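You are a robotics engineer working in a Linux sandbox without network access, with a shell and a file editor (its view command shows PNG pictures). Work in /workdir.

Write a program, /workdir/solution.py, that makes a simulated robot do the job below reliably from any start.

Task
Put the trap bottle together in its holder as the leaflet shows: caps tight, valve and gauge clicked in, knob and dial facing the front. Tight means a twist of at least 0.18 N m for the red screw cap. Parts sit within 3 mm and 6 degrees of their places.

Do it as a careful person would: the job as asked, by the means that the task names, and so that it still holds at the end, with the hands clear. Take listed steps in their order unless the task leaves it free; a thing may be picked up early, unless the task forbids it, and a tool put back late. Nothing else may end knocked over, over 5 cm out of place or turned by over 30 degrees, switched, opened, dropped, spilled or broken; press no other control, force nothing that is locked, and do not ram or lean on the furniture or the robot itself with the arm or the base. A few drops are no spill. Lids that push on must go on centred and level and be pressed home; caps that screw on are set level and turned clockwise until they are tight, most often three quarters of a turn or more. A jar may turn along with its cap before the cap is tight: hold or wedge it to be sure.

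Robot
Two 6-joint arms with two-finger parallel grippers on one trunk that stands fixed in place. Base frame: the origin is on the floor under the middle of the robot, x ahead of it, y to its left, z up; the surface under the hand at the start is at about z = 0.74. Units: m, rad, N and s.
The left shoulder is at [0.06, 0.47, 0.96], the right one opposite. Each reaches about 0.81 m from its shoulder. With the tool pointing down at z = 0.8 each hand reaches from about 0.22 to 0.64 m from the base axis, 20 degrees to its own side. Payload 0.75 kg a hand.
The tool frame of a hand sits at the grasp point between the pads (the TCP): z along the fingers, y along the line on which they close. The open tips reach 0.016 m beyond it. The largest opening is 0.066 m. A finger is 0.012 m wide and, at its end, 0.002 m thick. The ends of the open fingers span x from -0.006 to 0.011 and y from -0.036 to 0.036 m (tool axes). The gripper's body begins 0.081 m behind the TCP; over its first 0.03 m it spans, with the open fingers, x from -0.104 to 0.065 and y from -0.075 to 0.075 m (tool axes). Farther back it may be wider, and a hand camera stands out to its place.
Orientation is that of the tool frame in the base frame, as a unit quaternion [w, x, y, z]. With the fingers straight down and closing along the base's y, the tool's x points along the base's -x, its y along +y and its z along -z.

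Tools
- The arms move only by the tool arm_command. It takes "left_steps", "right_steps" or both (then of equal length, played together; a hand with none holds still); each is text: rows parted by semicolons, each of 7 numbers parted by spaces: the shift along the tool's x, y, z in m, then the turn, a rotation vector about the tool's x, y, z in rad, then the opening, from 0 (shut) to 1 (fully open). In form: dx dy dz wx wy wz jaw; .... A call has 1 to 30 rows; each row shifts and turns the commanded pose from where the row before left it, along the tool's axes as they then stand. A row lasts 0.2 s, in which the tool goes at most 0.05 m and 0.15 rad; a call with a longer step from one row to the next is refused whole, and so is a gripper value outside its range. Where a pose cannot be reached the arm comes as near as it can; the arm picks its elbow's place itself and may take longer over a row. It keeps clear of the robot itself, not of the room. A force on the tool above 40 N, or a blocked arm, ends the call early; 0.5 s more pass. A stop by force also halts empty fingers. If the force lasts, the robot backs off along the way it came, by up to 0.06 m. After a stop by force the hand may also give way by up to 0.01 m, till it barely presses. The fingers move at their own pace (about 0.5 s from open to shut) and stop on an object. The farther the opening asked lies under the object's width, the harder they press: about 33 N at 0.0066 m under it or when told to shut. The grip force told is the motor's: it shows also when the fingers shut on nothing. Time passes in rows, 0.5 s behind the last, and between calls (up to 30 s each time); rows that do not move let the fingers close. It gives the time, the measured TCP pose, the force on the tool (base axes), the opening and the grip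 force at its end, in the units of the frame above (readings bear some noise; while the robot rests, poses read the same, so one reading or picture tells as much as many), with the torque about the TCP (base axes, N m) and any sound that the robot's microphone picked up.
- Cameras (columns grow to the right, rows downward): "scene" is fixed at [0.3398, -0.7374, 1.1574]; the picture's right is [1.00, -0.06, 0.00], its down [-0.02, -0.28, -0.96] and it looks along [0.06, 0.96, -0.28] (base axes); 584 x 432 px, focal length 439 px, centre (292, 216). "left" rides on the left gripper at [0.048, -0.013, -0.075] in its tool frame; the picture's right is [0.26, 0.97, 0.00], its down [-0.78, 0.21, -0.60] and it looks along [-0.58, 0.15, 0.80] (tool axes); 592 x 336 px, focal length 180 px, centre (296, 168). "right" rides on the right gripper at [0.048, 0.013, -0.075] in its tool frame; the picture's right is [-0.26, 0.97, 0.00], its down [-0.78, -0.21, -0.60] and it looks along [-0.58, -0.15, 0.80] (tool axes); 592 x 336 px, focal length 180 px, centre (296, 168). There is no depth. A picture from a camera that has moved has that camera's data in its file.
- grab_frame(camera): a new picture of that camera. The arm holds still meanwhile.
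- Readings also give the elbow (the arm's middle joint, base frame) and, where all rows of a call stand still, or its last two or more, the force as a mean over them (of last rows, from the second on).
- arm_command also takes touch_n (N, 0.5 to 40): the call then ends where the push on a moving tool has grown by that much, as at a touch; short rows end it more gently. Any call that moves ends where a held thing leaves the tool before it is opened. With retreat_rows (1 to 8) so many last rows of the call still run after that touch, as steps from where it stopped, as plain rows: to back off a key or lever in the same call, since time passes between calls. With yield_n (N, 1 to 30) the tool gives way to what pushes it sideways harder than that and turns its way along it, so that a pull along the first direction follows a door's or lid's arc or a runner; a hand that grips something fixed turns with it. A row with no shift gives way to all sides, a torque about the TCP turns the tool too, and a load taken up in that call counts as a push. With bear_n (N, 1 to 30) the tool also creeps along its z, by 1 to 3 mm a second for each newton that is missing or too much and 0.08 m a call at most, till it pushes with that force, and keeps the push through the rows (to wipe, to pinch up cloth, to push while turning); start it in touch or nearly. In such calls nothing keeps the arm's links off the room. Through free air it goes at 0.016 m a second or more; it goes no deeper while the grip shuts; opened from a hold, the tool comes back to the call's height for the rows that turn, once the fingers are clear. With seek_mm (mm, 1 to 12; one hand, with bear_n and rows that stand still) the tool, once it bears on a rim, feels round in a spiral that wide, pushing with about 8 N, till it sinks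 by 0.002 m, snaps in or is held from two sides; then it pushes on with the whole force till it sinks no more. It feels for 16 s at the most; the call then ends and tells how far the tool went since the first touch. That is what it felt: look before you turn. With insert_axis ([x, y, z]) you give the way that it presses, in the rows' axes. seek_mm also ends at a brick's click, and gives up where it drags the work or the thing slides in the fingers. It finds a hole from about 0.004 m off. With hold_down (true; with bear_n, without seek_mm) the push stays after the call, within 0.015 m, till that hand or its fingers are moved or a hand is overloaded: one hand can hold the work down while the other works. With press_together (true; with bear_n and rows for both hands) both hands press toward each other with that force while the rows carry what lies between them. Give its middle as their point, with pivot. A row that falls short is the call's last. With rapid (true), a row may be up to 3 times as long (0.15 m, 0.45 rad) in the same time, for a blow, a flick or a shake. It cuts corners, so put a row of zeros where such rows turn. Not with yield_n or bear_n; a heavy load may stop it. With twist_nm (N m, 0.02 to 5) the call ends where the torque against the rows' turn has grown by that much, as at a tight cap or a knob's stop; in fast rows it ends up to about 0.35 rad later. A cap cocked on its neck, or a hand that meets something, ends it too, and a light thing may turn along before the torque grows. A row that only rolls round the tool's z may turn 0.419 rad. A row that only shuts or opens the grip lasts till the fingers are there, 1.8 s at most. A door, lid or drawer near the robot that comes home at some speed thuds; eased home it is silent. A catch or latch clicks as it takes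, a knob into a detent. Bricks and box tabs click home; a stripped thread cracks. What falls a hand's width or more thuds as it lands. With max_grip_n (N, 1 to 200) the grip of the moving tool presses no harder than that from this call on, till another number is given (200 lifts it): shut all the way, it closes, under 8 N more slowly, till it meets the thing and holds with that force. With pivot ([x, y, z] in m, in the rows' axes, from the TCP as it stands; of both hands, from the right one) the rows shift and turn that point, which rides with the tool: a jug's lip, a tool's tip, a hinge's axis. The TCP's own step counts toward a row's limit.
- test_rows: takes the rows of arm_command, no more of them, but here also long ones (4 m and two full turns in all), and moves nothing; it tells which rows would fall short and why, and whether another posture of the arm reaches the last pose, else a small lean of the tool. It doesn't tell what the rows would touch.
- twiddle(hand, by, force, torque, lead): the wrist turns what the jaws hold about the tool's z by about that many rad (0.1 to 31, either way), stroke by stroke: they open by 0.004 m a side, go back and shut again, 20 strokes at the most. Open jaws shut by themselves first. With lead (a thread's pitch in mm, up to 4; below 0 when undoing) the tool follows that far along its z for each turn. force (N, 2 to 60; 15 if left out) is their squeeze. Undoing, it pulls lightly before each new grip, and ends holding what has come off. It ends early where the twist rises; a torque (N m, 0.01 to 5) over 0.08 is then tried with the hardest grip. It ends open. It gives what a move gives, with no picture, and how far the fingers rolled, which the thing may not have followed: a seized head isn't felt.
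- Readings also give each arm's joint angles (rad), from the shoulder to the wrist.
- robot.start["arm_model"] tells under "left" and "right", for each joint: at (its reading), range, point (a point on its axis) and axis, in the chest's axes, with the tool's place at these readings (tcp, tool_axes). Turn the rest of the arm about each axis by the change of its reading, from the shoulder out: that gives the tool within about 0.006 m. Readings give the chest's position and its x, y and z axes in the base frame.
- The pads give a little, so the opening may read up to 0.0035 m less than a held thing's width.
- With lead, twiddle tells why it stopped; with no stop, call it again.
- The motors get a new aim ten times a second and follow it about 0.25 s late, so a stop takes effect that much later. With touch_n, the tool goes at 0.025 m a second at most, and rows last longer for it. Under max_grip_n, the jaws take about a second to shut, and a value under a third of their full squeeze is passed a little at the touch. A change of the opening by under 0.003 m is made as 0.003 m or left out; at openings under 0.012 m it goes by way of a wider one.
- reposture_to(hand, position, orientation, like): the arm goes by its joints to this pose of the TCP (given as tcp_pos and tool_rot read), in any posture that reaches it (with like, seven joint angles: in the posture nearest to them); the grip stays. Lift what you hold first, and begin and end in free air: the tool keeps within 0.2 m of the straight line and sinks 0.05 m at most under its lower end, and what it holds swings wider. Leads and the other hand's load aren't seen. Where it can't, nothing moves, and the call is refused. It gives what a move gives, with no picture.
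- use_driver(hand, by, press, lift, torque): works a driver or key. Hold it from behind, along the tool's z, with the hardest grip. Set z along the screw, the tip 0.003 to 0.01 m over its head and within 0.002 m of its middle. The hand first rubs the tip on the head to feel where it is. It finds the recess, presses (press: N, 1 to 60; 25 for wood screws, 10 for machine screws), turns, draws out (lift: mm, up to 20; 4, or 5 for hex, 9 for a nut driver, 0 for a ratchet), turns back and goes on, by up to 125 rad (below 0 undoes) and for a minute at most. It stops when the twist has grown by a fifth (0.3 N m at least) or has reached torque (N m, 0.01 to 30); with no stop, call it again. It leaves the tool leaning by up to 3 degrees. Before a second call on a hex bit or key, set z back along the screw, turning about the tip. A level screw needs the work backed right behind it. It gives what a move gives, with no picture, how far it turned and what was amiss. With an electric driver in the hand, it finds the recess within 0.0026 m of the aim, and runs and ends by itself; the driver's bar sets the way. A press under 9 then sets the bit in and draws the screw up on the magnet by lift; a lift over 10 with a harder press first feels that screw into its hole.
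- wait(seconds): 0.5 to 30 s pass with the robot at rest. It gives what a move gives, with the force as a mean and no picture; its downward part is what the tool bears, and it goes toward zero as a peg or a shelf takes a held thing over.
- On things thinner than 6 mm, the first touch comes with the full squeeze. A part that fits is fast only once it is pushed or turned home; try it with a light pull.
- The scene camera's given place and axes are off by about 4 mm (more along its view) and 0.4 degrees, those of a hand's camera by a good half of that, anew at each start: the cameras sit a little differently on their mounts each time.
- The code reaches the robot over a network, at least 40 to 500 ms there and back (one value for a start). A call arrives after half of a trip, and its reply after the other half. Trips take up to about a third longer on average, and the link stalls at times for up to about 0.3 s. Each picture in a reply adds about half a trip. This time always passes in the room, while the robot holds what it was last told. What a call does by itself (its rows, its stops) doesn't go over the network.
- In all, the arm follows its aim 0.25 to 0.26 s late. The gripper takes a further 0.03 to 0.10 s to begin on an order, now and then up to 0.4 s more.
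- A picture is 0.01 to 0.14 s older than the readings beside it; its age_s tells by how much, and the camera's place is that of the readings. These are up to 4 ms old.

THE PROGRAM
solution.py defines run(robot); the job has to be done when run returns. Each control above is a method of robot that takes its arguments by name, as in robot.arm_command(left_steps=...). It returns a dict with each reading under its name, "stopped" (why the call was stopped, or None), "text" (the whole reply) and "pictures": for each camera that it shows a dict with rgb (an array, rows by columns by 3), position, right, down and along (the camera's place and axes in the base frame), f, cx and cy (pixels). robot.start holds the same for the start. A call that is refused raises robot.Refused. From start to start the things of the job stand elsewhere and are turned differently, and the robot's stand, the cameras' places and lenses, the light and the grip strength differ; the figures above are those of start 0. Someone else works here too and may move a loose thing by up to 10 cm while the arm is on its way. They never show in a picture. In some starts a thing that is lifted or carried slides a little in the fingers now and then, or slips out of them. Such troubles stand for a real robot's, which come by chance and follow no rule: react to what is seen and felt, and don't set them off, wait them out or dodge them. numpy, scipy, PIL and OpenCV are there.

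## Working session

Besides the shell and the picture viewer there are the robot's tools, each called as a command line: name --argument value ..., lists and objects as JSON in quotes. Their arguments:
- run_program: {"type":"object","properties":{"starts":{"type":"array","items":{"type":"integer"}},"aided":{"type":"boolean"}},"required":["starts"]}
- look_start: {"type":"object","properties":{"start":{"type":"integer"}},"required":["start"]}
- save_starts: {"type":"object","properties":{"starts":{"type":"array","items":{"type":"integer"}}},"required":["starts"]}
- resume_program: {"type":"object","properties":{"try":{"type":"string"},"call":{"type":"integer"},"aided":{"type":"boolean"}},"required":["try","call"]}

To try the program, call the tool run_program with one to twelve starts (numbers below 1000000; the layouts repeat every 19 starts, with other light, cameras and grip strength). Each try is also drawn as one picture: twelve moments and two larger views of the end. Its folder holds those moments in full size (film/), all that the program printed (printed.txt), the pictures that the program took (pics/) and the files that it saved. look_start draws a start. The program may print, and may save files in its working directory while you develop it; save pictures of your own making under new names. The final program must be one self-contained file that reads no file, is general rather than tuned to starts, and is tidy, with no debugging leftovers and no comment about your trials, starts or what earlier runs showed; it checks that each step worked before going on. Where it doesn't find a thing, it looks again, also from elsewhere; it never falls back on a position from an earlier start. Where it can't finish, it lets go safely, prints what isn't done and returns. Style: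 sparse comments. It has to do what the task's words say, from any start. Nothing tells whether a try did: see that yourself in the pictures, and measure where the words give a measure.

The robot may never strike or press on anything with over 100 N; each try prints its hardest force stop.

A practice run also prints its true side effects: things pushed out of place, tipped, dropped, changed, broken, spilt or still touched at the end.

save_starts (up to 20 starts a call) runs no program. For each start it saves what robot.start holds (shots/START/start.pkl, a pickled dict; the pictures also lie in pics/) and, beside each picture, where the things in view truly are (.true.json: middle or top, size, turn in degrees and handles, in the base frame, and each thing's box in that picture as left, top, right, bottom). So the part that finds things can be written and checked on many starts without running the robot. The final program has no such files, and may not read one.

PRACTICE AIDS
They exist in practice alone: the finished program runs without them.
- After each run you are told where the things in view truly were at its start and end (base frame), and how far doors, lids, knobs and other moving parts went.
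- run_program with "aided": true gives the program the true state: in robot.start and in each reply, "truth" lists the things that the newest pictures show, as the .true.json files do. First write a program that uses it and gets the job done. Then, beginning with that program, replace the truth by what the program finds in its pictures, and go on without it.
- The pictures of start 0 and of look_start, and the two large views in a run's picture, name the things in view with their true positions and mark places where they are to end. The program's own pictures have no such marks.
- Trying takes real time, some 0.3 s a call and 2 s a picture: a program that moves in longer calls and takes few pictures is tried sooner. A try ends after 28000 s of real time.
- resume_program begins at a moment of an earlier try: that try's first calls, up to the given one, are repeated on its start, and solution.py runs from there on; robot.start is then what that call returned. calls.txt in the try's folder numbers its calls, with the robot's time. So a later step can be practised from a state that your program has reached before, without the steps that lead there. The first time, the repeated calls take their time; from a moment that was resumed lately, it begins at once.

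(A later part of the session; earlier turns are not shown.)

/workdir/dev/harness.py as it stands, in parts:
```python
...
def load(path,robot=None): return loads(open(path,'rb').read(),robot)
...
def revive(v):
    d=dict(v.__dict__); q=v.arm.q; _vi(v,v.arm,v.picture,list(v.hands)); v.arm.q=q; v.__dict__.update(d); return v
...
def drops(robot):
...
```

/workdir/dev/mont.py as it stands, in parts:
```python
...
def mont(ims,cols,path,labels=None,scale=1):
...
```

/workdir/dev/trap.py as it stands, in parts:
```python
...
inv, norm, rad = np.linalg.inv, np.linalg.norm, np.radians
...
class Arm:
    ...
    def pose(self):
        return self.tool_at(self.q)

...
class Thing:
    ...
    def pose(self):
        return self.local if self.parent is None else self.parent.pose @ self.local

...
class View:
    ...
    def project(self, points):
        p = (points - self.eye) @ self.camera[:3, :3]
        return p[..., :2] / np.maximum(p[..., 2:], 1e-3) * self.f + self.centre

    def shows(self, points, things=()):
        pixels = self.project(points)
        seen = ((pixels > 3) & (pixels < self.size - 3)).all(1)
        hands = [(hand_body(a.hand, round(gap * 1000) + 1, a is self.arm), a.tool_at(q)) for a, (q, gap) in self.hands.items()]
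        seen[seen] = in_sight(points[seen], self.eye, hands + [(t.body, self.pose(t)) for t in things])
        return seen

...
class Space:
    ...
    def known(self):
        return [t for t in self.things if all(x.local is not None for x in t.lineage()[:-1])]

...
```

run_program --starts '[57,58,59,60,61,62,64,66,67,69]' --aided true

```text
start 57: the program ran to its end; ended at 392 s after 228 calls; force stops 0; side effects: wb dip cap on the floor; picture: runs/028_start57/film.png
truly, at the start (base frame, m): three-neck bottle middle [0.486, -0.144, 0.81], turned 141.0 degrees; long dip tube middle [0.581, 0.229, 0.833], turned -95.0 degrees; short outlet tube middle [0.577, 0.177, 0.876], turned -95.0 degrees; red screw cap middle [0.328, 0.199, 0.749], turned -49.0 degrees; red screw cap middle [0.393, 0.218, 0.749], turned -49.0 degrees; vent valve middle [0.305, -0.025, 0.782], turned -97.0 degrees; vacuum gauge middle [0.305, -0.091, 0.789], turned -97.0 degrees; fitting block middle [0.309, -0.061, 0.753], turned -97.0 degrees; tube stand middle [0.579, 0.203, 0.806], turned -95.0 degrees; orange lead middle [0.359, -0.302, 0.743]; orange plug middle [0.451, -0.279, 0.746], turned 90.0 degrees; orange plug middle [0.451, -0.326, 0.746], turned 90.0 degrees; orange plug middle [0.451, -0.374, 0.746], turned 90.0 degrees; orange lead middle [0.359, -0.397, 0.743]; orange plug middle [0.451, -0.421, 0.746], turned 90.0 degrees
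truly, at the end (base frame, m): three-neck bottle middle [0.468, 0.089, 0.816], turned -90.0 degrees; long dip tube middle [0.489, 0.246, 0.752], turned -107.0 degrees; short outlet tube middle [0.647, -0.012, 0.751], turned 177.0 degrees; red screw cap middle [0.391, 0.28, 0.749], turned 4.0 degrees; vent valve middle [0.31, 0.236, 0.751], turned 54.0 degrees; vacuum gauge middle [0.216, 0.447, 0.751], turned -156.0 degrees; orange lead middle [0.359, -0.492, 0.743]; orange plug middle [0.451, -0.516, 0.746], turned 90.0 degrees; orange plug middle [0.451, -0.469, 0.746], turned 90.0 degrees; orange lead middle [0.359, -0.397, 0.743]; orange plug middle [0.451, -0.421, 0.746], turned 90.0 degrees; orange plug middle [0.451, -0.374, 0.746], turned 90.0 degrees; cartridge block middle [0.538, 0.685, 0.749], turned -90.0 degrees; orange lead middle [0.359, -0.302, 0.743]; orange plug middle [0.451, -0.326, 0.746], turned 90.0 degrees; tap block middle [0.538, 0.75, 0.749], turned -90.0 degrees
long tube let fall [ 571.1  217.8 1028.5]
short tube let fall [528.4 112.8 963.5]
left cap let fall [347.7 215.4 827.1]
right cap let fall [376.6 132.2 912.6]
valve let fall [ 437.2  170.1 1157.3]
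gauge let fall [ 472.    75.3 1012.8]

start 58: the program ran to its end; ended at 435 s after 288 calls; force stops 0; side effects: none; picture: runs/028_start58/film.png
truly, at the start (base frame, m): three-neck bottle middle [0.486, -0.099, 0.81], turned 137.0 degrees; long dip tube middle [0.504, 0.303, 0.833], turned -58.0 degrees; short outlet tube middle [0.532, 0.259, 0.876], turned -58.0 degrees; red screw cap middle [0.395, 0.331, 0.749], turned -144.0 degrees; red screw cap middle [0.407, 0.212, 0.749], turned 112.0 degrees; vent valve middle [0.304, 0.017, 0.782], turned -86.0 degrees; vacuum gauge middle [0.316, -0.047, 0.789], turned -86.0 degrees; fitting block middle [0.314, -0.017, 0.753], turned -86.0 degrees; orange lead middle [0.359, -0.302, 0.743]; yellow vial middle [0.46, 0.815, 0.774], turned -90.0 degrees; orange plug middle [0.451, -0.279, 0.746], turned 90.0 degrees; orange plug middle [0.451, -0.326, 0.746], turned 90.0 degrees; blue vial middle [0.512, 0.815, 0.774], turned -90.0 degrees; orange plug middle [0.451, -0.374, 0.746], turned 90.0 degrees; orange lead middle [0.359, -0.397, 0.743]; tap block middle [0.538, 0.75, 0.749], turned -90.0 degrees
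truly, at the end (base frame, m): three-neck bottle middle [0.468, 0.092, 0.816], turned -91.0 degrees; long dip tube middle [0.504, 0.304, 0.833], turned -91.0 degrees; short outlet tube middle [0.58, 0.065, 0.751], turned -109.0 degrees; red screw cap middle [0.323, 0.277, 0.749], turned 153.0 degrees; red screw cap middle [0.335, 0.237, 0.749], turned 71.0 degrees; vent valve middle [0.396, 0.07, 0.751], turned -129.0 degrees; vacuum gauge middle [0.364, 0.025, 0.751], turned 146.0 degrees; orange lead middle [0.359, -0.492, 0.743]; orange plug middle [0.451, -0.516, 0.746], turned 90.0 degrees; orange plug middle [0.451, -0.469, 0.746], turned 90.0 degrees; orange lead middle [0.359, -0.397, 0.743]; orange plug middle [0.451, -0.421, 0.746], turned 90.0 degrees; orange plug middle [0.451, -0.374, 0.746], turned 90.0 degrees; orange lead middle [0.359, -0.302, 0.743]; orange plug middle [0.451, -0.326, 0.746], turned 90.0 degrees; cartridge block middle [0.538, 0.685, 0.749], turned -90.0 degrees
72 126s TROUBLE the left arm was stopped: stopped in row 7 (left hand): the held thing left the tool; the commanded pose is now the measured one
73 127s DROPPED bottle [471.6 -15.4 813.6]
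102 173s TROUBLE the left arm was stopped: stopped in row 1 (left hand): the held thing left the tool; the commanded pose is now the measured one
103 174s DROPPED bottle [477.8 -75.4 744.2]
long tube let fall [507.7 301.9 997.1]
short tube let fall [496.3  86.  994.6]
left cap let fall [370.9 319.1 860.9]
right cap let fall [414.2 167.3 907.1]
valve let fall [426.8  89.1 964.3]
gauge let fall [354.1 -32.3 912.7]

start 59: the program ran to its end; ended at 331 s after 215 calls; force stops 0; side effects: wb dip on the floor; picture: runs/028_start59/film.png
truly, at the start (base frame, m): three-neck bottle middle [0.599, -0.196, 0.81], turned 170.0 degrees; long dip tube middle [0.516, 0.19, 0.833], turned -85.0 degrees; short outlet tube middle [0.521, 0.139, 0.876], turned -85.0 degrees; red screw cap middle [0.404, 0.186, 0.749], turned -126.0 degrees; red screw cap middle [0.36, 0.005, 0.749], turned -18.0 degrees; vent valve middle [0.337, -0.096, 0.782], turned -87.0 degrees; vacuum gauge middle [0.348, -0.161, 0.789], turned -87.0 degrees; yellow vial middle [0.51, 0.715, 0.774], turned -90.0 degrees; fitting block middle [0.347, -0.131, 0.753], turned -87.0 degrees; blue vial middle [0.562, 0.715, 0.774], turned -90.0 degrees; vial block middle [0.588, 0.715, 0.749], turned -90.0 degrees; tap block middle [0.588, 0.65, 0.749], turned -90.0 degrees; red vial middle [0.614, 0.715, 0.774], turned -90.0 degrees; cartridge block middle [0.588, 0.585, 0.749], turned -90.0 degrees; valve part block middle [0.498, 0.9, 0.749], turned -90.0 degrees; orange lead middle [0.409, -0.402, 0.743]
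truly, at the end (base frame, m): three-neck bottle middle [0.518, -0.011, 0.816], turned -90.0 degrees; short outlet tube middle [0.408, -0.127, 0.751], turned -47.0 degrees; red screw cap middle [0.465, 0.144, 0.749], turned -140.0 degrees; red screw cap middle [0.338, -0.036, 0.749], turned -104.0 degrees; vent valve middle [0.425, 0.057, 0.751], turned 88.0 degrees; vacuum gauge middle [0.5, -0.042, 0.875], turned -85.0 degrees; orange lead middle [0.409, -0.592, 0.743]; orange lead middle [0.409, -0.497, 0.743]; orange lead middle [0.409, -0.402, 0.743]; orange plug middle [0.501, -0.569, 0.746], turned 90.0 degrees; orange plug middle [0.501, -0.521, 0.746], turned 90.0 degrees; orange plug middle [0.501, -0.616, 0.746], turned 90.0 degrees; orange plug middle [0.501, -0.474, 0.746], turned 90.0 degrees; yellow vial middle [0.51, 0.715, 0.774], turned -90.0 degrees; orange plug middle [0.501, -0.426, 0.746], turned 90.0 degrees; orange plug middle [0.501, -0.379, 0.746], turned 90.0 degrees
long tube let fall [ 481.   195.8 1055.8]
short tube let fall [521.4 -24.6 980.9]
left cap let fall [451.5 123.4 872.7]
right cap let fall [384.   -6.  815.6]
valve let fall [529.5  -9.  967.4]
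gauge let fall [505.9 -33.5 974. ]

start 60: the program ran to its end; ended at 367 s after 263 calls; force stops 0; side effects: wb valve on the floor; picture: runs/028_start60/film.png
truly, at the start (base frame, m): three-neck bottle middle [0.504, -0.19, 0.81], turned 75.0 degrees; long dip tube middle [0.568, 0.136, 0.833], turned -67.0 degrees; short outlet tube middle [0.588, 0.088, 0.876], turned -67.0 degrees; red screw cap middle [0.477, 0.236, 0.749], turned 33.0 degrees; red screw cap middle [0.374, 0.08, 0.749], turned -108.0 degrees; vent valve middle [0.31, -0.123, 0.782], turned -91.0 degrees; vacuum gauge middle [0.316, -0.188, 0.789], turned -91.0 degrees; fitting block middle [0.317, -0.158, 0.753], turned -91.0 degrees; orange plug middle [0.451, -0.329, 0.746], turned 90.0 degrees; orange lead middle [0.359, -0.352, 0.743]; orange plug middle [0.451, -0.376, 0.746], turned 90.0 degrees; orange plug middle [0.451, -0.424, 0.746], turned 90.0 degrees; orange lead middle [0.359, -0.447, 0.743]; orange plug middle [0.451, -0.471, 0.746], turned 90.0 degrees; tube stand middle [0.578, 0.112, 0.806], turned -67.0 degrees; orange plug middle [0.451, -0.519, 0.746], turned 90.0 degrees
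truly, at the end (base frame, m): three-neck bottle middle [0.47, 0.04, 0.816], turned -89.0 degrees; long dip tube middle [0.469, 0.153, 0.752], turned 72.0 degrees; short outlet tube middle [0.64, 0.037, 0.751], turned -7.0 degrees; red screw cap middle [0.548, 0.273, 0.749], turned 32.0 degrees; red screw cap middle [0.337, 0.096, 0.749], turned -129.0 degrees; vacuum gauge middle [0.322, -0.185, 0.8], turned -88.0 degrees; orange lead middle [0.359, -0.542, 0.743]; orange lead middle [0.359, -0.447, 0.743]; orange plug middle [0.451, -0.566, 0.746], turned 90.0 degrees; orange plug middle [0.451, -0.519, 0.746], turned 90.0 degrees; orange plug middle [0.451, -0.471, 0.746], turned 90.0 degrees; orange plug middle [0.451, -0.424, 0.746], turned 90.0 degrees; orange lead middle [0.359, -0.352, 0.743]; orange plug middle [0.451, -0.376, 0.746], turned 90.0 degrees; orange plug middle [0.451, -0.329, 0.746], turned 90.0 degrees
long tube let fall [542.7 112.  998.6]
short tube let fall [575.7  71.  945.8]
left cap the left cap is not where it was [484.6 237.6 749.7]
right cap let fall [365.9  78.  927.7]
valve let fall [339.  -98.5 869.3]
gauge let fall [ 325.2 -178.7  876.6]

start 61: the program ran to its end; ended at 353 s after 235 calls; force stops 0; side effects: wb gauge on the floor; picture: runs/028_start61/film.png
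truly, at the start (base frame, m): three-neck bottle middle [0.586, -0.018, 0.81], turned 53.0 degrees; long dip tube middle [0.632, 0.323, 0.833], turned -114.0 degrees; short outlet tube middle [0.611, 0.275, 0.876], turned -114.0 degrees; red screw cap middle [0.436, 0.422, 0.749], turned -99.0 degrees; red screw cap middle [0.467, 0.324, 0.749], turned -103.0 degrees; vent valve middle [0.376, 0.096, 0.782], turned -106.0 degrees; vacuum gauge middle [0.366, 0.031, 0.789], turned -106.0 degrees; fitting block middle [0.374, 0.06, 0.753], turned -106.0 degrees; orange lead middle [0.409, -0.202, 0.743]; orange plug middle [0.501, -0.179, 0.746], turned 90.0 degrees; orange plug middle [0.501, -0.225, 0.746], turned 90.0 degrees; orange lead middle [0.409, -0.297, 0.743]; orange plug middle [0.501, -0.274, 0.746], turned 90.0 degrees; orange plug middle [0.501, -0.32, 0.746], turned 90.0 degrees; orange lead middle [0.409, -0.392, 0.743]; orange plug middle [0.501, -0.369, 0.746], turned 90.0 degrees
truly, at the end (base frame, m): 
long tube let fall [ 535.   224.8 1019.6]
short tube let fall [586.4 219.  955.7]
left cap let fall [404.1 373.  839.4]
right cap let fall [422.8 348.  808.2]
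valve let fall [401.6 164.5 942.3]
gauge let fall [385.5  34.9 840. ]

start 62: the program ran to its end; ended at 454 s after 268 calls; force stops 0; side effects: none; picture: runs/028_start62/film.png
truly, at the start (base frame, m): three-neck bottle middle [0.484, -0.227, 0.81], turned -2.0 degrees; long dip tube middle [0.571, 0.114, 0.833], turned -78.0 degrees; short outlet tube middle [0.582, 0.064, 0.876], turned -78.0 degrees; red screw cap middle [0.452, 0.202, 0.749], turned 38.0 degrees; red screw cap middle [0.349, 0.12, 0.749], turned -97.0 degrees; vent valve middle [0.291, -0.027, 0.782], turned -85.0 degrees; vacuum gauge middle [0.304, -0.091, 0.789], turned -85.0 degrees; fitting block middle [0.302, -0.061, 0.753], turned -85.0 degrees; tube stand middle [0.577, 0.089, 0.806], turned -78.0 degrees; orange lead middle [0.359, -0.352, 0.743]; orange plug middle [0.451, -0.329, 0.746], turned 90.0 degrees; orange plug middle [0.451, -0.376, 0.746], turned 90.0 degrees
truly, at the end (base frame, m): three-neck bottle middle [0.47, 0.04, 0.816], turned -90.0 degrees; long dip tube middle [0.557, 0.205, 0.752], turned 165.0 degrees; short outlet tube middle [0.521, -0.13, 0.751], turned 159.0 degrees; red screw cap middle [0.527, 0.185, 0.749], turned 86.0 degrees; red screw cap middle [0.344, -0.072, 0.749], turned 103.0 degrees; vent valve middle [0.289, 0.2, 0.751], turned -57.0 degrees; vacuum gauge middle [0.396, -0.085, 0.751], turned 102.0 degrees; orange lead middle [0.359, -0.542, 0.743]; orange lead middle [0.359, -0.447, 0.743]; orange plug middle [0.451, -0.519, 0.746], turned 90.0 degrees; orange plug middle [0.451, -0.566, 0.746], turned 90.0 degrees; orange plug middle [0.451, -0.471, 0.746], turned 90.0 degrees; orange plug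 middle [0.451, -0.424, 0.746], turned 90.0 degrees; orange lead middle [0.359, -0.352, 0.743]; orange plug middle [0.451, -0.376, 0.746], turned 90.0 degrees; yellow vial middle [0.46, 0.765, 0.774], turned -90.0 degrees
72 138s TROUBLE the right arm was stopped: stopped in row 7 (right hand): the held thing left the tool; the commanded pose is now the measured one
73 139s DROPPED bottle [ 503.9 -153.7  771.4]
long tube let fall [ 527.2   89.6 1008.7]
short tube let fall [510.7  11.7 982. ]
left cap let fall [518.7 193.6 900. ]
right cap let fall [448.5  23.4 999. ]
valve let fall [431.7  68.3 994.3]
gauge let fall [426.9  23.4 936.9]

start 64: the program ran to its end; ended at 434 s after 262 calls; force stops 0; side effects: wb valve on the floor; picture: runs/028_start64/film.png
truly, at the start (base frame, m): three-neck bottle middle [0.444, -0.173, 0.81], turned 2.0 degrees; long dip tube middle [0.597, 0.236, 0.833], turned -103.0 degrees; short outlet tube middle [0.585, 0.185, 0.876], turned -103.0 degrees; red screw cap middle [0.325, 0.256, 0.749], turned -63.0 degrees; red screw cap middle [0.347, 0.11, 0.749], turned -165.0 degrees; vent valve middle [0.312, -0.119, 0.782], turned -102.0 degrees; vacuum gauge middle [0.306, -0.184, 0.789], turned -102.0 degrees; fitting block middle [0.312, -0.154, 0.753], turned -102.0 degrees; yellow vial middle [0.46, 0.765, 0.774], turned -90.0 degrees; blue vial middle [0.512, 0.765, 0.774], turned -90.0 degrees; orange lead middle [0.359, -0.352, 0.743]; orange plug middle [0.451, -0.329, 0.746], turned 90.0 degrees; red vial middle [0.564, 0.765, 0.774], turned -90.0 degrees; tap block middle [0.538, 0.7, 0.749], turned -90.0 degrees; orange plug middle [0.451, -0.375, 0.746], turned 90.0 degrees; vial block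 middle [0.538, 0.765, 0.749], turned -90.0 degrees
truly, at the end (base frame, m): 
43 92s TROUBLE the bottle is not where it was
long tube let fall [ 480.3   86.  1049. ]
short tube let fall [540.2  91.1 969.2]
left cap let fall [311.1 204.3 872.6]
right cap let fall [428.9  48.6 961. ]
valve let fall [238.5 -99.1 892.5]
gauge let fall [ 329.6 -162.8  832.3]

start 66: the program ran to its end; ended at 287 s after 195 calls; force stops 0; side effects: none; picture: runs/028_start66/film.png
truly, at the start (base frame, m): three-neck bottle middle [0.523, -0.041, 0.81], turned -64.0 degrees; long dip tube middle [0.511, 0.332, 0.833], turned -103.0 degrees; short outlet tube middle [0.499, 0.282, 0.876], turned -103.0 degrees; red screw cap middle [0.371, 0.206, 0.749], turned -177.0 degrees; red screw cap middle [0.397, 0.112, 0.749], turned -178.0 degrees; vent valve middle [0.313, -0.002, 0.782], turned -62.0 degrees; vacuum gauge middle [0.35, -0.056, 0.789], turned -62.0 degrees; fitting block middle [0.336, -0.03, 0.753], turned -62.0 degrees; tube stand middle [0.505, 0.307, 0.806], turned -103.0 degrees; orange plug middle [0.451, -0.279, 0.746], turned 90.0 degrees; orange lead middle [0.359, -0.302, 0.743]; orange plug middle [0.451, -0.325, 0.746], turned 90.0 degrees; orange plug middle [0.451, -0.374, 0.746], turned 90.0 degrees; orange lead middle [0.359, -0.397, 0.743]
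truly, at the end (base frame, m): 
long tube let fall [ 506.   209.6 1030.8]
short tube let fall [498.4 124.7 986.5]
left cap let fall [339.2 229.  810.4]
right cap the right cap is not where it was [398.6 121.4 749.7]
valve let fall [400.8  96.5 985.9]
gauge let fall [ 470.1  104.2 1004.7]

start 67: the program ran to its end; ended at 351 s after 209 calls; force stops 0; side effects: none; picture: runs/028_start67/film.png
truly, at the start (base frame, m): three-neck bottle middle [0.461, -0.201, 0.81], turned 83.0 degrees; long dip tube middle [0.504, 0.153, 0.833], turned -107.0 degrees; short outlet tube middle [0.489, 0.103, 0.876], turned -107.0 degrees; red screw cap middle [0.347, 0.169, 0.749], turned -111.0 degrees; red screw cap middle [0.35, -0.018, 0.749], turned -177.0 degrees; vent valve middle [0.306, -0.135, 0.782], turned -72.0 degrees; vacuum gauge middle [0.334, -0.194, 0.789], turned -72.0 degrees; tube stand middle [0.496, 0.128, 0.806], turned -107.0 degrees; fitting block middle [0.325, -0.166, 0.753], turned -72.0 degrees; leaflet middle [0.706, -0.028, 0.873], turned -103.0 degrees; orange lead middle [0.359, -0.452, 0.743]; orange plug middle [0.451, -0.429, 0.746], turned 90.0 degrees; orange plug middle [0.451, -0.476, 0.746], turned 90.0 degrees
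truly, at the end (base frame, m): 
long tube let fall [ 489.4   17.9 1061.8]
short tube let fall [477.8  -3.  990.2]
left cap let fall [318.  192.3 827.9]
right cap let fall [321.3 -58.8 849.9]
valve let fall [386.2 -85.6 918.8]
gauge let fall [ 379.8 -150.8  904.6]

start 69: the program ran to its end; ended at 341 s after 208 calls; force stops 0; side effects: wb dip cap on the floor; wb valve on the floor; picture: runs/028_start69/film.png
truly, at the start (base frame, m): three-neck bottle middle [0.477, -0.188, 0.81], turned 172.0 degrees; long dip tube middle [0.467, 0.26, 0.833], turned -105.0 degrees; short outlet tube middle [0.453, 0.21, 0.876], turned -105.0 degrees; red screw cap middle [0.309, 0.264, 0.749], turned -110.0 degrees; red screw cap middle [0.315, 0.143, 0.749], turned -48.0 degrees; vent valve middle [0.326, -0.077, 0.782], turned -84.0 degrees; vacuum gauge middle [0.34, -0.141, 0.789], turned -84.0 degrees; fitting block middle [0.337, -0.111, 0.753], turned -84.0 degrees; orange plug middle [0.451, -0.329, 0.746], turned 90.0 degrees; orange lead middle [0.359, -0.352, 0.743]; orange plug middle [0.451, -0.376, 0.746], turned 90.0 degrees; orange plug middle [0.451, -0.424, 0.746], turned 90.0 degrees; tube stand middle [0.46, 0.235, 0.806], turned -105.0 degrees; orange lead middle [0.359, -0.447, 0.743]; orange plug middle [0.451, -0.471, 0.746], turned 90.0 degrees; orange plug middle [0.451, -0.519, 0.746], turned 90.0 degrees
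truly, at the end (base frame, m): 
long tube let fall [ 464.5  264.8 1023.1]
short tube let fall [437.1  66.4 957.6]
left cap let fall [ 459.1   59.6 1004.2]
right cap let fall [339.4 149.  841.1]
valve let fall [445.9  33.9 956.6]
gauge let fall [ 476.9   30.4 1017. ]
```

```bash
cd /workdir && sed -n 6,42p runs/028_start58/log.txt | cut -c1-200; echo; sed -n 6,28p runs/028_start62/log.txt | cut -c1-200; echo; grep -B12 -A3 DROPPED runs/027_start48/printed.txt | cut -c1-200
```

```text
         truth stand: d[ 1.1  1.9 -0.1] yaw -58/-58 tilt 0.0/0 | block: d[-0.1  2.1 -0. ] yaw -86/-86 tilt 0.0/0 | bottle: d[0.  1.1 0. ] yaw 136/137 tilt 0.0/0 | long tube: d[1.3 2.  0.2] yaw -58/-58
   38 64s decide bottle right lean 12 [460. -80. 740.]
   41 80s confirm bottle like 0.32 moved [-0.3 -0.1  0.   0.  -0.  -7.6]
         truth bottle: d[-0.   0.7  0. ] yaw 136/137 tilt 0.0/0
   43 82s confirm bottle like 0.24 moved [-0.1 -0.4  0.   0.  -0.   1.9]
         truth bottle: d[0.1 0.4 0. ] yaw 136/137 tilt 0.0/0
   53 92s inspect bottle like 0.24 gap 26.5 [0. 0. 0.]
         truth bottle: d[-1.9  1.1  0.4] yaw 136/136 tilt 0.1/0
== stage 53 after bottle, clock 92, real 158
   53 92s decide bottle right lean 12 [460. -80. 740.]
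   56 100s inspect bottle like 0.27 gap 26.5 [0. 0. 0.]
         truth bottle: d[0.8 1.  0.5] yaw -70/-69 tilt 0.4/0
== stage 60 after bottle, clock 106, real 194
   60 106s decide bottle left lean 41 goal
   64 116s confirm bottle like 0.22 moved [-0.3 -0.4  0.   0.  -0.   3.4]
         truth bottle: d[-0.2  0.7  0. ] yaw -69/-69 tilt 0.0/0
   66 117s confirm bottle like 0.18 moved [-0.5 -0.2  0.  -0.  -0.   9. ]
         truth bottle: d[0.2 0.9 0. ] yaw -69/-69 tilt 0.0/0
   71 122s inspect bottle like 0.22 gap 26.5 [0. 0. 0.]
         truth bottle: d[-1.5  2.6 -0.5] yaw -69/-69 tilt 0.2/0
== stage 71 after bottle, clock 122, real 224
   71 122s decide bottle left lean 41 goal
      [72 126s] stopped in row 7 (left hand): the held thing left the tool; the commanded pose is now the measured one
   72 126s TROUBLE the left arm was stopped: stopped in row 7 (left hand): the held thing left the tool; the commanded pose is now the measured one
   73 127s DROPPED bottle [471.6 -15.4 813.6]
   90 154s find bottle [np.float64(0.26)]
         truth bottle: d[-0.4  1.4 -0. ] yaw -71/-71 tilt 0.0/0
== stage 90 after bottle, clock 154, real 276
   90 154s decide bottle left lean 41 goal
   94 166s confirm bottle like 0.18 moved [-1.1  0.3  0.  -0.  -0.   3. ]
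         truth bottle: d[0.8 1.5 0. ] yaw -71/-71 tilt 0.0/0
   96 167s confirm bottle like 0.24 moved [ 0.4  0.9 -0.   0.  -0.  -3.6]
         truth bottle: d[ 0.7  0.6 -0. ] yaw -71/-71 tilt 0.0/0
   101 172s hunt bottle [0.04, 0.15, 0.14, 0.14, 0.13, 0.08, 0.14, 0.11, 0.1, 0.13, 0.17] [  2.5  -2.2 -27.3   3.3 -18.2   8.2]
   101 172s inspect bottle like 0.17 gap 27.3 [19.6 -2.5 19.1]
         truth bottle: d[ 0.7 -2.6  3.7] yaw -70/-71 tilt 1.4/0
      [102 173s] stopped in row 1 (left hand): the held thing left the tool; the commanded pose is now the measured one

         truth stand: d[ 4.  -0.2 -0.2] yaw -78/-78 tilt 0.0/0 | block: d[ 2.7  0.5 -0. ] yaw -85/-85 tilt 0.0/0 | bottle: d[ 2.9 -1.6  0. ] yaw -2/-2 tilt 0.0/0 | long tube: d[4.6 0.2 0.1] yaw -78/-7
   38 71s decide bottle right lean 12 [ 500. -200.  740.]
   41 89s confirm bottle like 0.22 moved [ 0.2 -0.5  0.  -0.   0.   5.1]
         truth bottle: d[ 2.4 -1.8  0. ] yaw -2/-2 tilt 0.0/0
   43 91s confirm bottle like 0.14 moved [ -0.8   0.7   0.   -0.   -0.  -12. ]
         truth bottle: d[ 3.  -1.1  0. ] yaw -2/-2 tilt 0.0/0
   52 101s inspect bottle like 0.13 gap 26.8 [0. 0. 0.]
         truth bottle: d[ 2.2 -0.6  0.1] yaw -2/-2 tilt 0.4/0
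== stage 52 after bottle, clock 101, real 174
   52 101s decide bottle right lean 11 [ 500. -200.  740.]
   54 108s inspect bottle like 0.13 gap 26.8 [0. 0. 0.]
         truth bottle: d[ 3.7 -0.5 -0.4] yaw 130/130 tilt 0.8/1
== stage 58 after bottle, clock 116, real 207
   58 116s decide bottle right lean 41 goal
   62 125s confirm bottle like 0.26 moved [-0.3  1.6 -0.  -0.  -0.  10.2]
         truth bottle: d[ 3.  -1.4 -0. ] yaw 131/130 tilt 0.0/0
   64 127s confirm bottle like 0.21 moved [ 0.5  1.5  0.   0.   0.  -5.5]
         truth bottle: d[ 2.4  0.1 -0. ] yaw 130/130 tilt 0.0/0
   71 135s inspect bottle like 0.20 gap 26.8 [0. 0. 0.]
         truth bottle: d[ 1.2  1.4 -0. ] yaw 130/130 tilt 0.2/0
== stage 71 after bottle, clock 135, real 239
   71 135s decide bottle right lean 41 goal
      [72 138s] stopped in row 7 (right hand): the held thing left the tool; the commanded pose is now the measured one
```

```bash
cd /workdir && cat dev/mont.py && cat > dev/t20.py <<'EOF'
from harness import *
from mont import mont
for s in (57,58,59,60,61,62,64,66,67,69):
    job,views,at=load(f'/workdir/runs/028_start{s}/drops.pkl')
    T={}
    for v in views:
        for t in v.truth or []:
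            if any(k in t['name'] for k in('dip','outlet','screw cap','vent valve','vacuum g')): T[t['name']+str(np.round(t['centre'],2))]=t
    print(s,'holder',job.holder.pose[:2,3]*1e3,' | '.join('%s %s y%d t%s'%(t['name'].split()[-2][:4]+t['name'].split()[-1][:3],np.round(np.array(t['centre'])*1e3).astype(int),t['yaw'],t['tilt']) for t in T.values()))
job,views,at=load('/workdir/runs/028_start62/drops.pkl')
mont([views[k].picture['rgb'] for k in (1,3,4,6,10,13)],2,'/workdir/v/a.png',list('abcdef'))
EOF
cd dev && python t20.py
```

```text
import numpy as np, cv2
def mont(ims,cols,path,labels=None,scale=1):
    ims=[np.ascontiguousarray(i).copy() for i in ims]
    if scale!=1: ims=[cv2.resize(i,None,fx=scale,fy=scale,interpolation=cv2.INTER_CUBIC if scale>1 else cv2.INTER_AREA) for i in ims]
    h=max(i.shape[0] for i in ims); w=max(i.shape[1] for i in ims); rows=-(-len(ims)//cols)
    W=np.zeros((h*rows,w*cols,3),np.uint8)
    for k,i in enumerate(ims):
        if labels is not None: cv2.putText(i,str(labels[k]),(3,16),0,0.55,(255,255,0),2)
        W[h*(k//cols):h*(k//cols)+i.shape[0],w*(k%cols):w*(k%cols)+i.shape[1]]=i
    cv2.imwrite(path,W[...,::-1])
57 holder [478.9  92.4] diptub [489 246 752] y-107 t90 | outltub [647 -12 751] y177 t99 | screcap [-135  214   17] y-123 t90 | screcap [391 280 749] y4 t180 | ventval [310 236 751] y54 t90 | vacugau [216 447 751] y-156 t90 | screcap [-176  237    9] y-170 t0
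58 holder [481.9  91.9] diptub [504 304 833] y-91 t0 | outltub [580  65 751] y-109 t99 | screcap [323 277 749] y153 t0 | screcap [335 237 749] y71 t0 | ventval [396  70 751] y-129 t90 | vacugau [364  25 751] y146 t90
59 holder [534.9  -3.7] diptub [-111  328    9] y98 t86 | outltub [ 408 -127  751] y-47 t99 | screcap [465 144 749] y-140 t0 | screcap [338 -36 749] y-104 t180 | ventval [425  57 751] y88 t90 | vacugau [500 -42 875] y-85 t0
60 holder [485.   40.8] diptub [469 153 752] y72 t90 | outltub [640  37 751] y-7 t99 | screcap [548 273 749] y32 t0 | screcap [337  96 749] y-129 t0 | ventval [  54 -347   11] y-125 t90 | vacugau [ 322 -185  800] y-88 t0
61 holder [534.  189.2] diptub [532 226 848] y-65 t1 | outltub [615 494 750] y66 t97 | screcap [400 376 839] y-116 t13 | screcap [467 324 749] y-103 t0 | ventval [376  96 782] y-106 t0 | vacugau [366  31 789] y-106 t0
62 holder [485.6  39.6] diptub [557 205 752] y165 t90 | outltub [ 521 -130  751] y159 t99 | screcap [527 185 749] y86 t180 | screcap [344 -72 749] y103 t180 | ventval [289 200 751] y-57 t90 | vacugau [396 -85 751] y102 t90
64 holder [482.   47.6] diptub [480  77 847] y-45 t0 | outltub [652 130 751] y-130 t99 | screcap [264 288 749] y130 t180 | screcap [289 -37 760] y-128 t154 | ventval [ 312 -119  782] y-102 t0 | vacugau [ 306 -184  789] y-102 t0
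66 holder [482.1  94.6] diptub [597 238 749] y-94 t86 | outltub [559  84 751] y-19 t99 | screcap [318 180 750] y128 t179 | screcap [388 126 749] y-158 t0 | ventval [313  -2 782] y-62 t0 | vacugau [350 -56 789] y-62 t0
67 holder [478.9 -59. ] diptub [605  27 749] y172 t86 | outltub [386 -41 751] y86 t99 | screcap [291 241 757] y-160 t105 | screcap [409 -99 749] y-28 t180 | ventval [388 -86 917] y-78 t1 | vacugau [ 334 -194  789] y-72 t0
69 holder [482.9  44.5] diptub [467 261 833] y-126 t0 | outltub [254  46 751] y-54 t99 | screcap [-820 2247   17] y17 t90 | screcap [338 147 839] y-55 t4 | ventval [326 -77 782] y-84 t0 | vacugau [ 340 -141  789] y-84 t0
```

View /workdir/v/a.png

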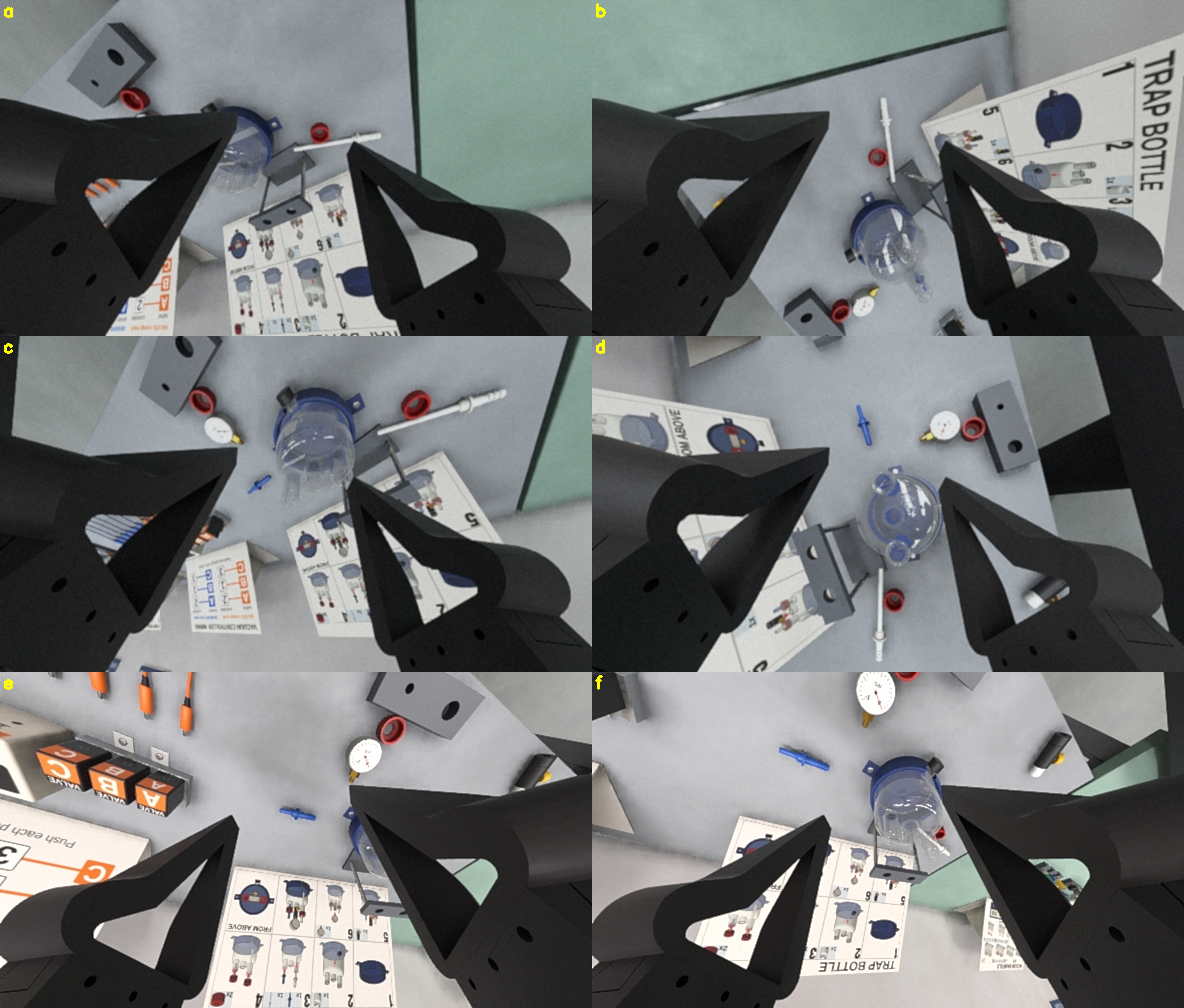

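```bash
cd /workdir/dev && cat > t21.py <<'EOF'
from harness import *
from mont import mont
ims=[];L=[]
for s,names in ((57,['gauge','valve','cap']),(58,['gauge','valve']),(59,['cap','valve']),(62,['gauge','cap']),(60,['dip'])):
    job,views,at=load(f'/workdir/runs/028_start{s}/drops.pkl')
    for v in views: revive(v)
    T={t['name']+str(np.round(t['centre'],2)):t for v in views for t in v.truth or [] if t['centre'][2]>0.7}
    for n in names:
        t=max([t for t in T.values() if n in t['name'] and 'block' not in t['name']],key=lambda t:t['tilt']); c=np.array(t['centre'])
        vs=sorted([v for v in views if v.shows(c+np.array([[0,0,.01],[.015,0,.01],[0,.015,.01],[-.015,0,.01],[0,-.015,.01]]),job.space.known()).all()],key=lambda v:norm(v.eye-c))
        for v in vs[:3]:
            p=v.project(c); ims.append(cv2.resize(cv2.getRectSubPix(v.picture['rgb'],(64,64),tuple(map(float,p))),None,fx=3,fy=3,interpolation=cv2.INTER_CUBIC)); L.append('%d %s t%d'%(s,n,t['tilt']))
mont(ims,6,'/workdir/v/a.png',L)
EOF
python t21.py
```

```text
(no output)
```

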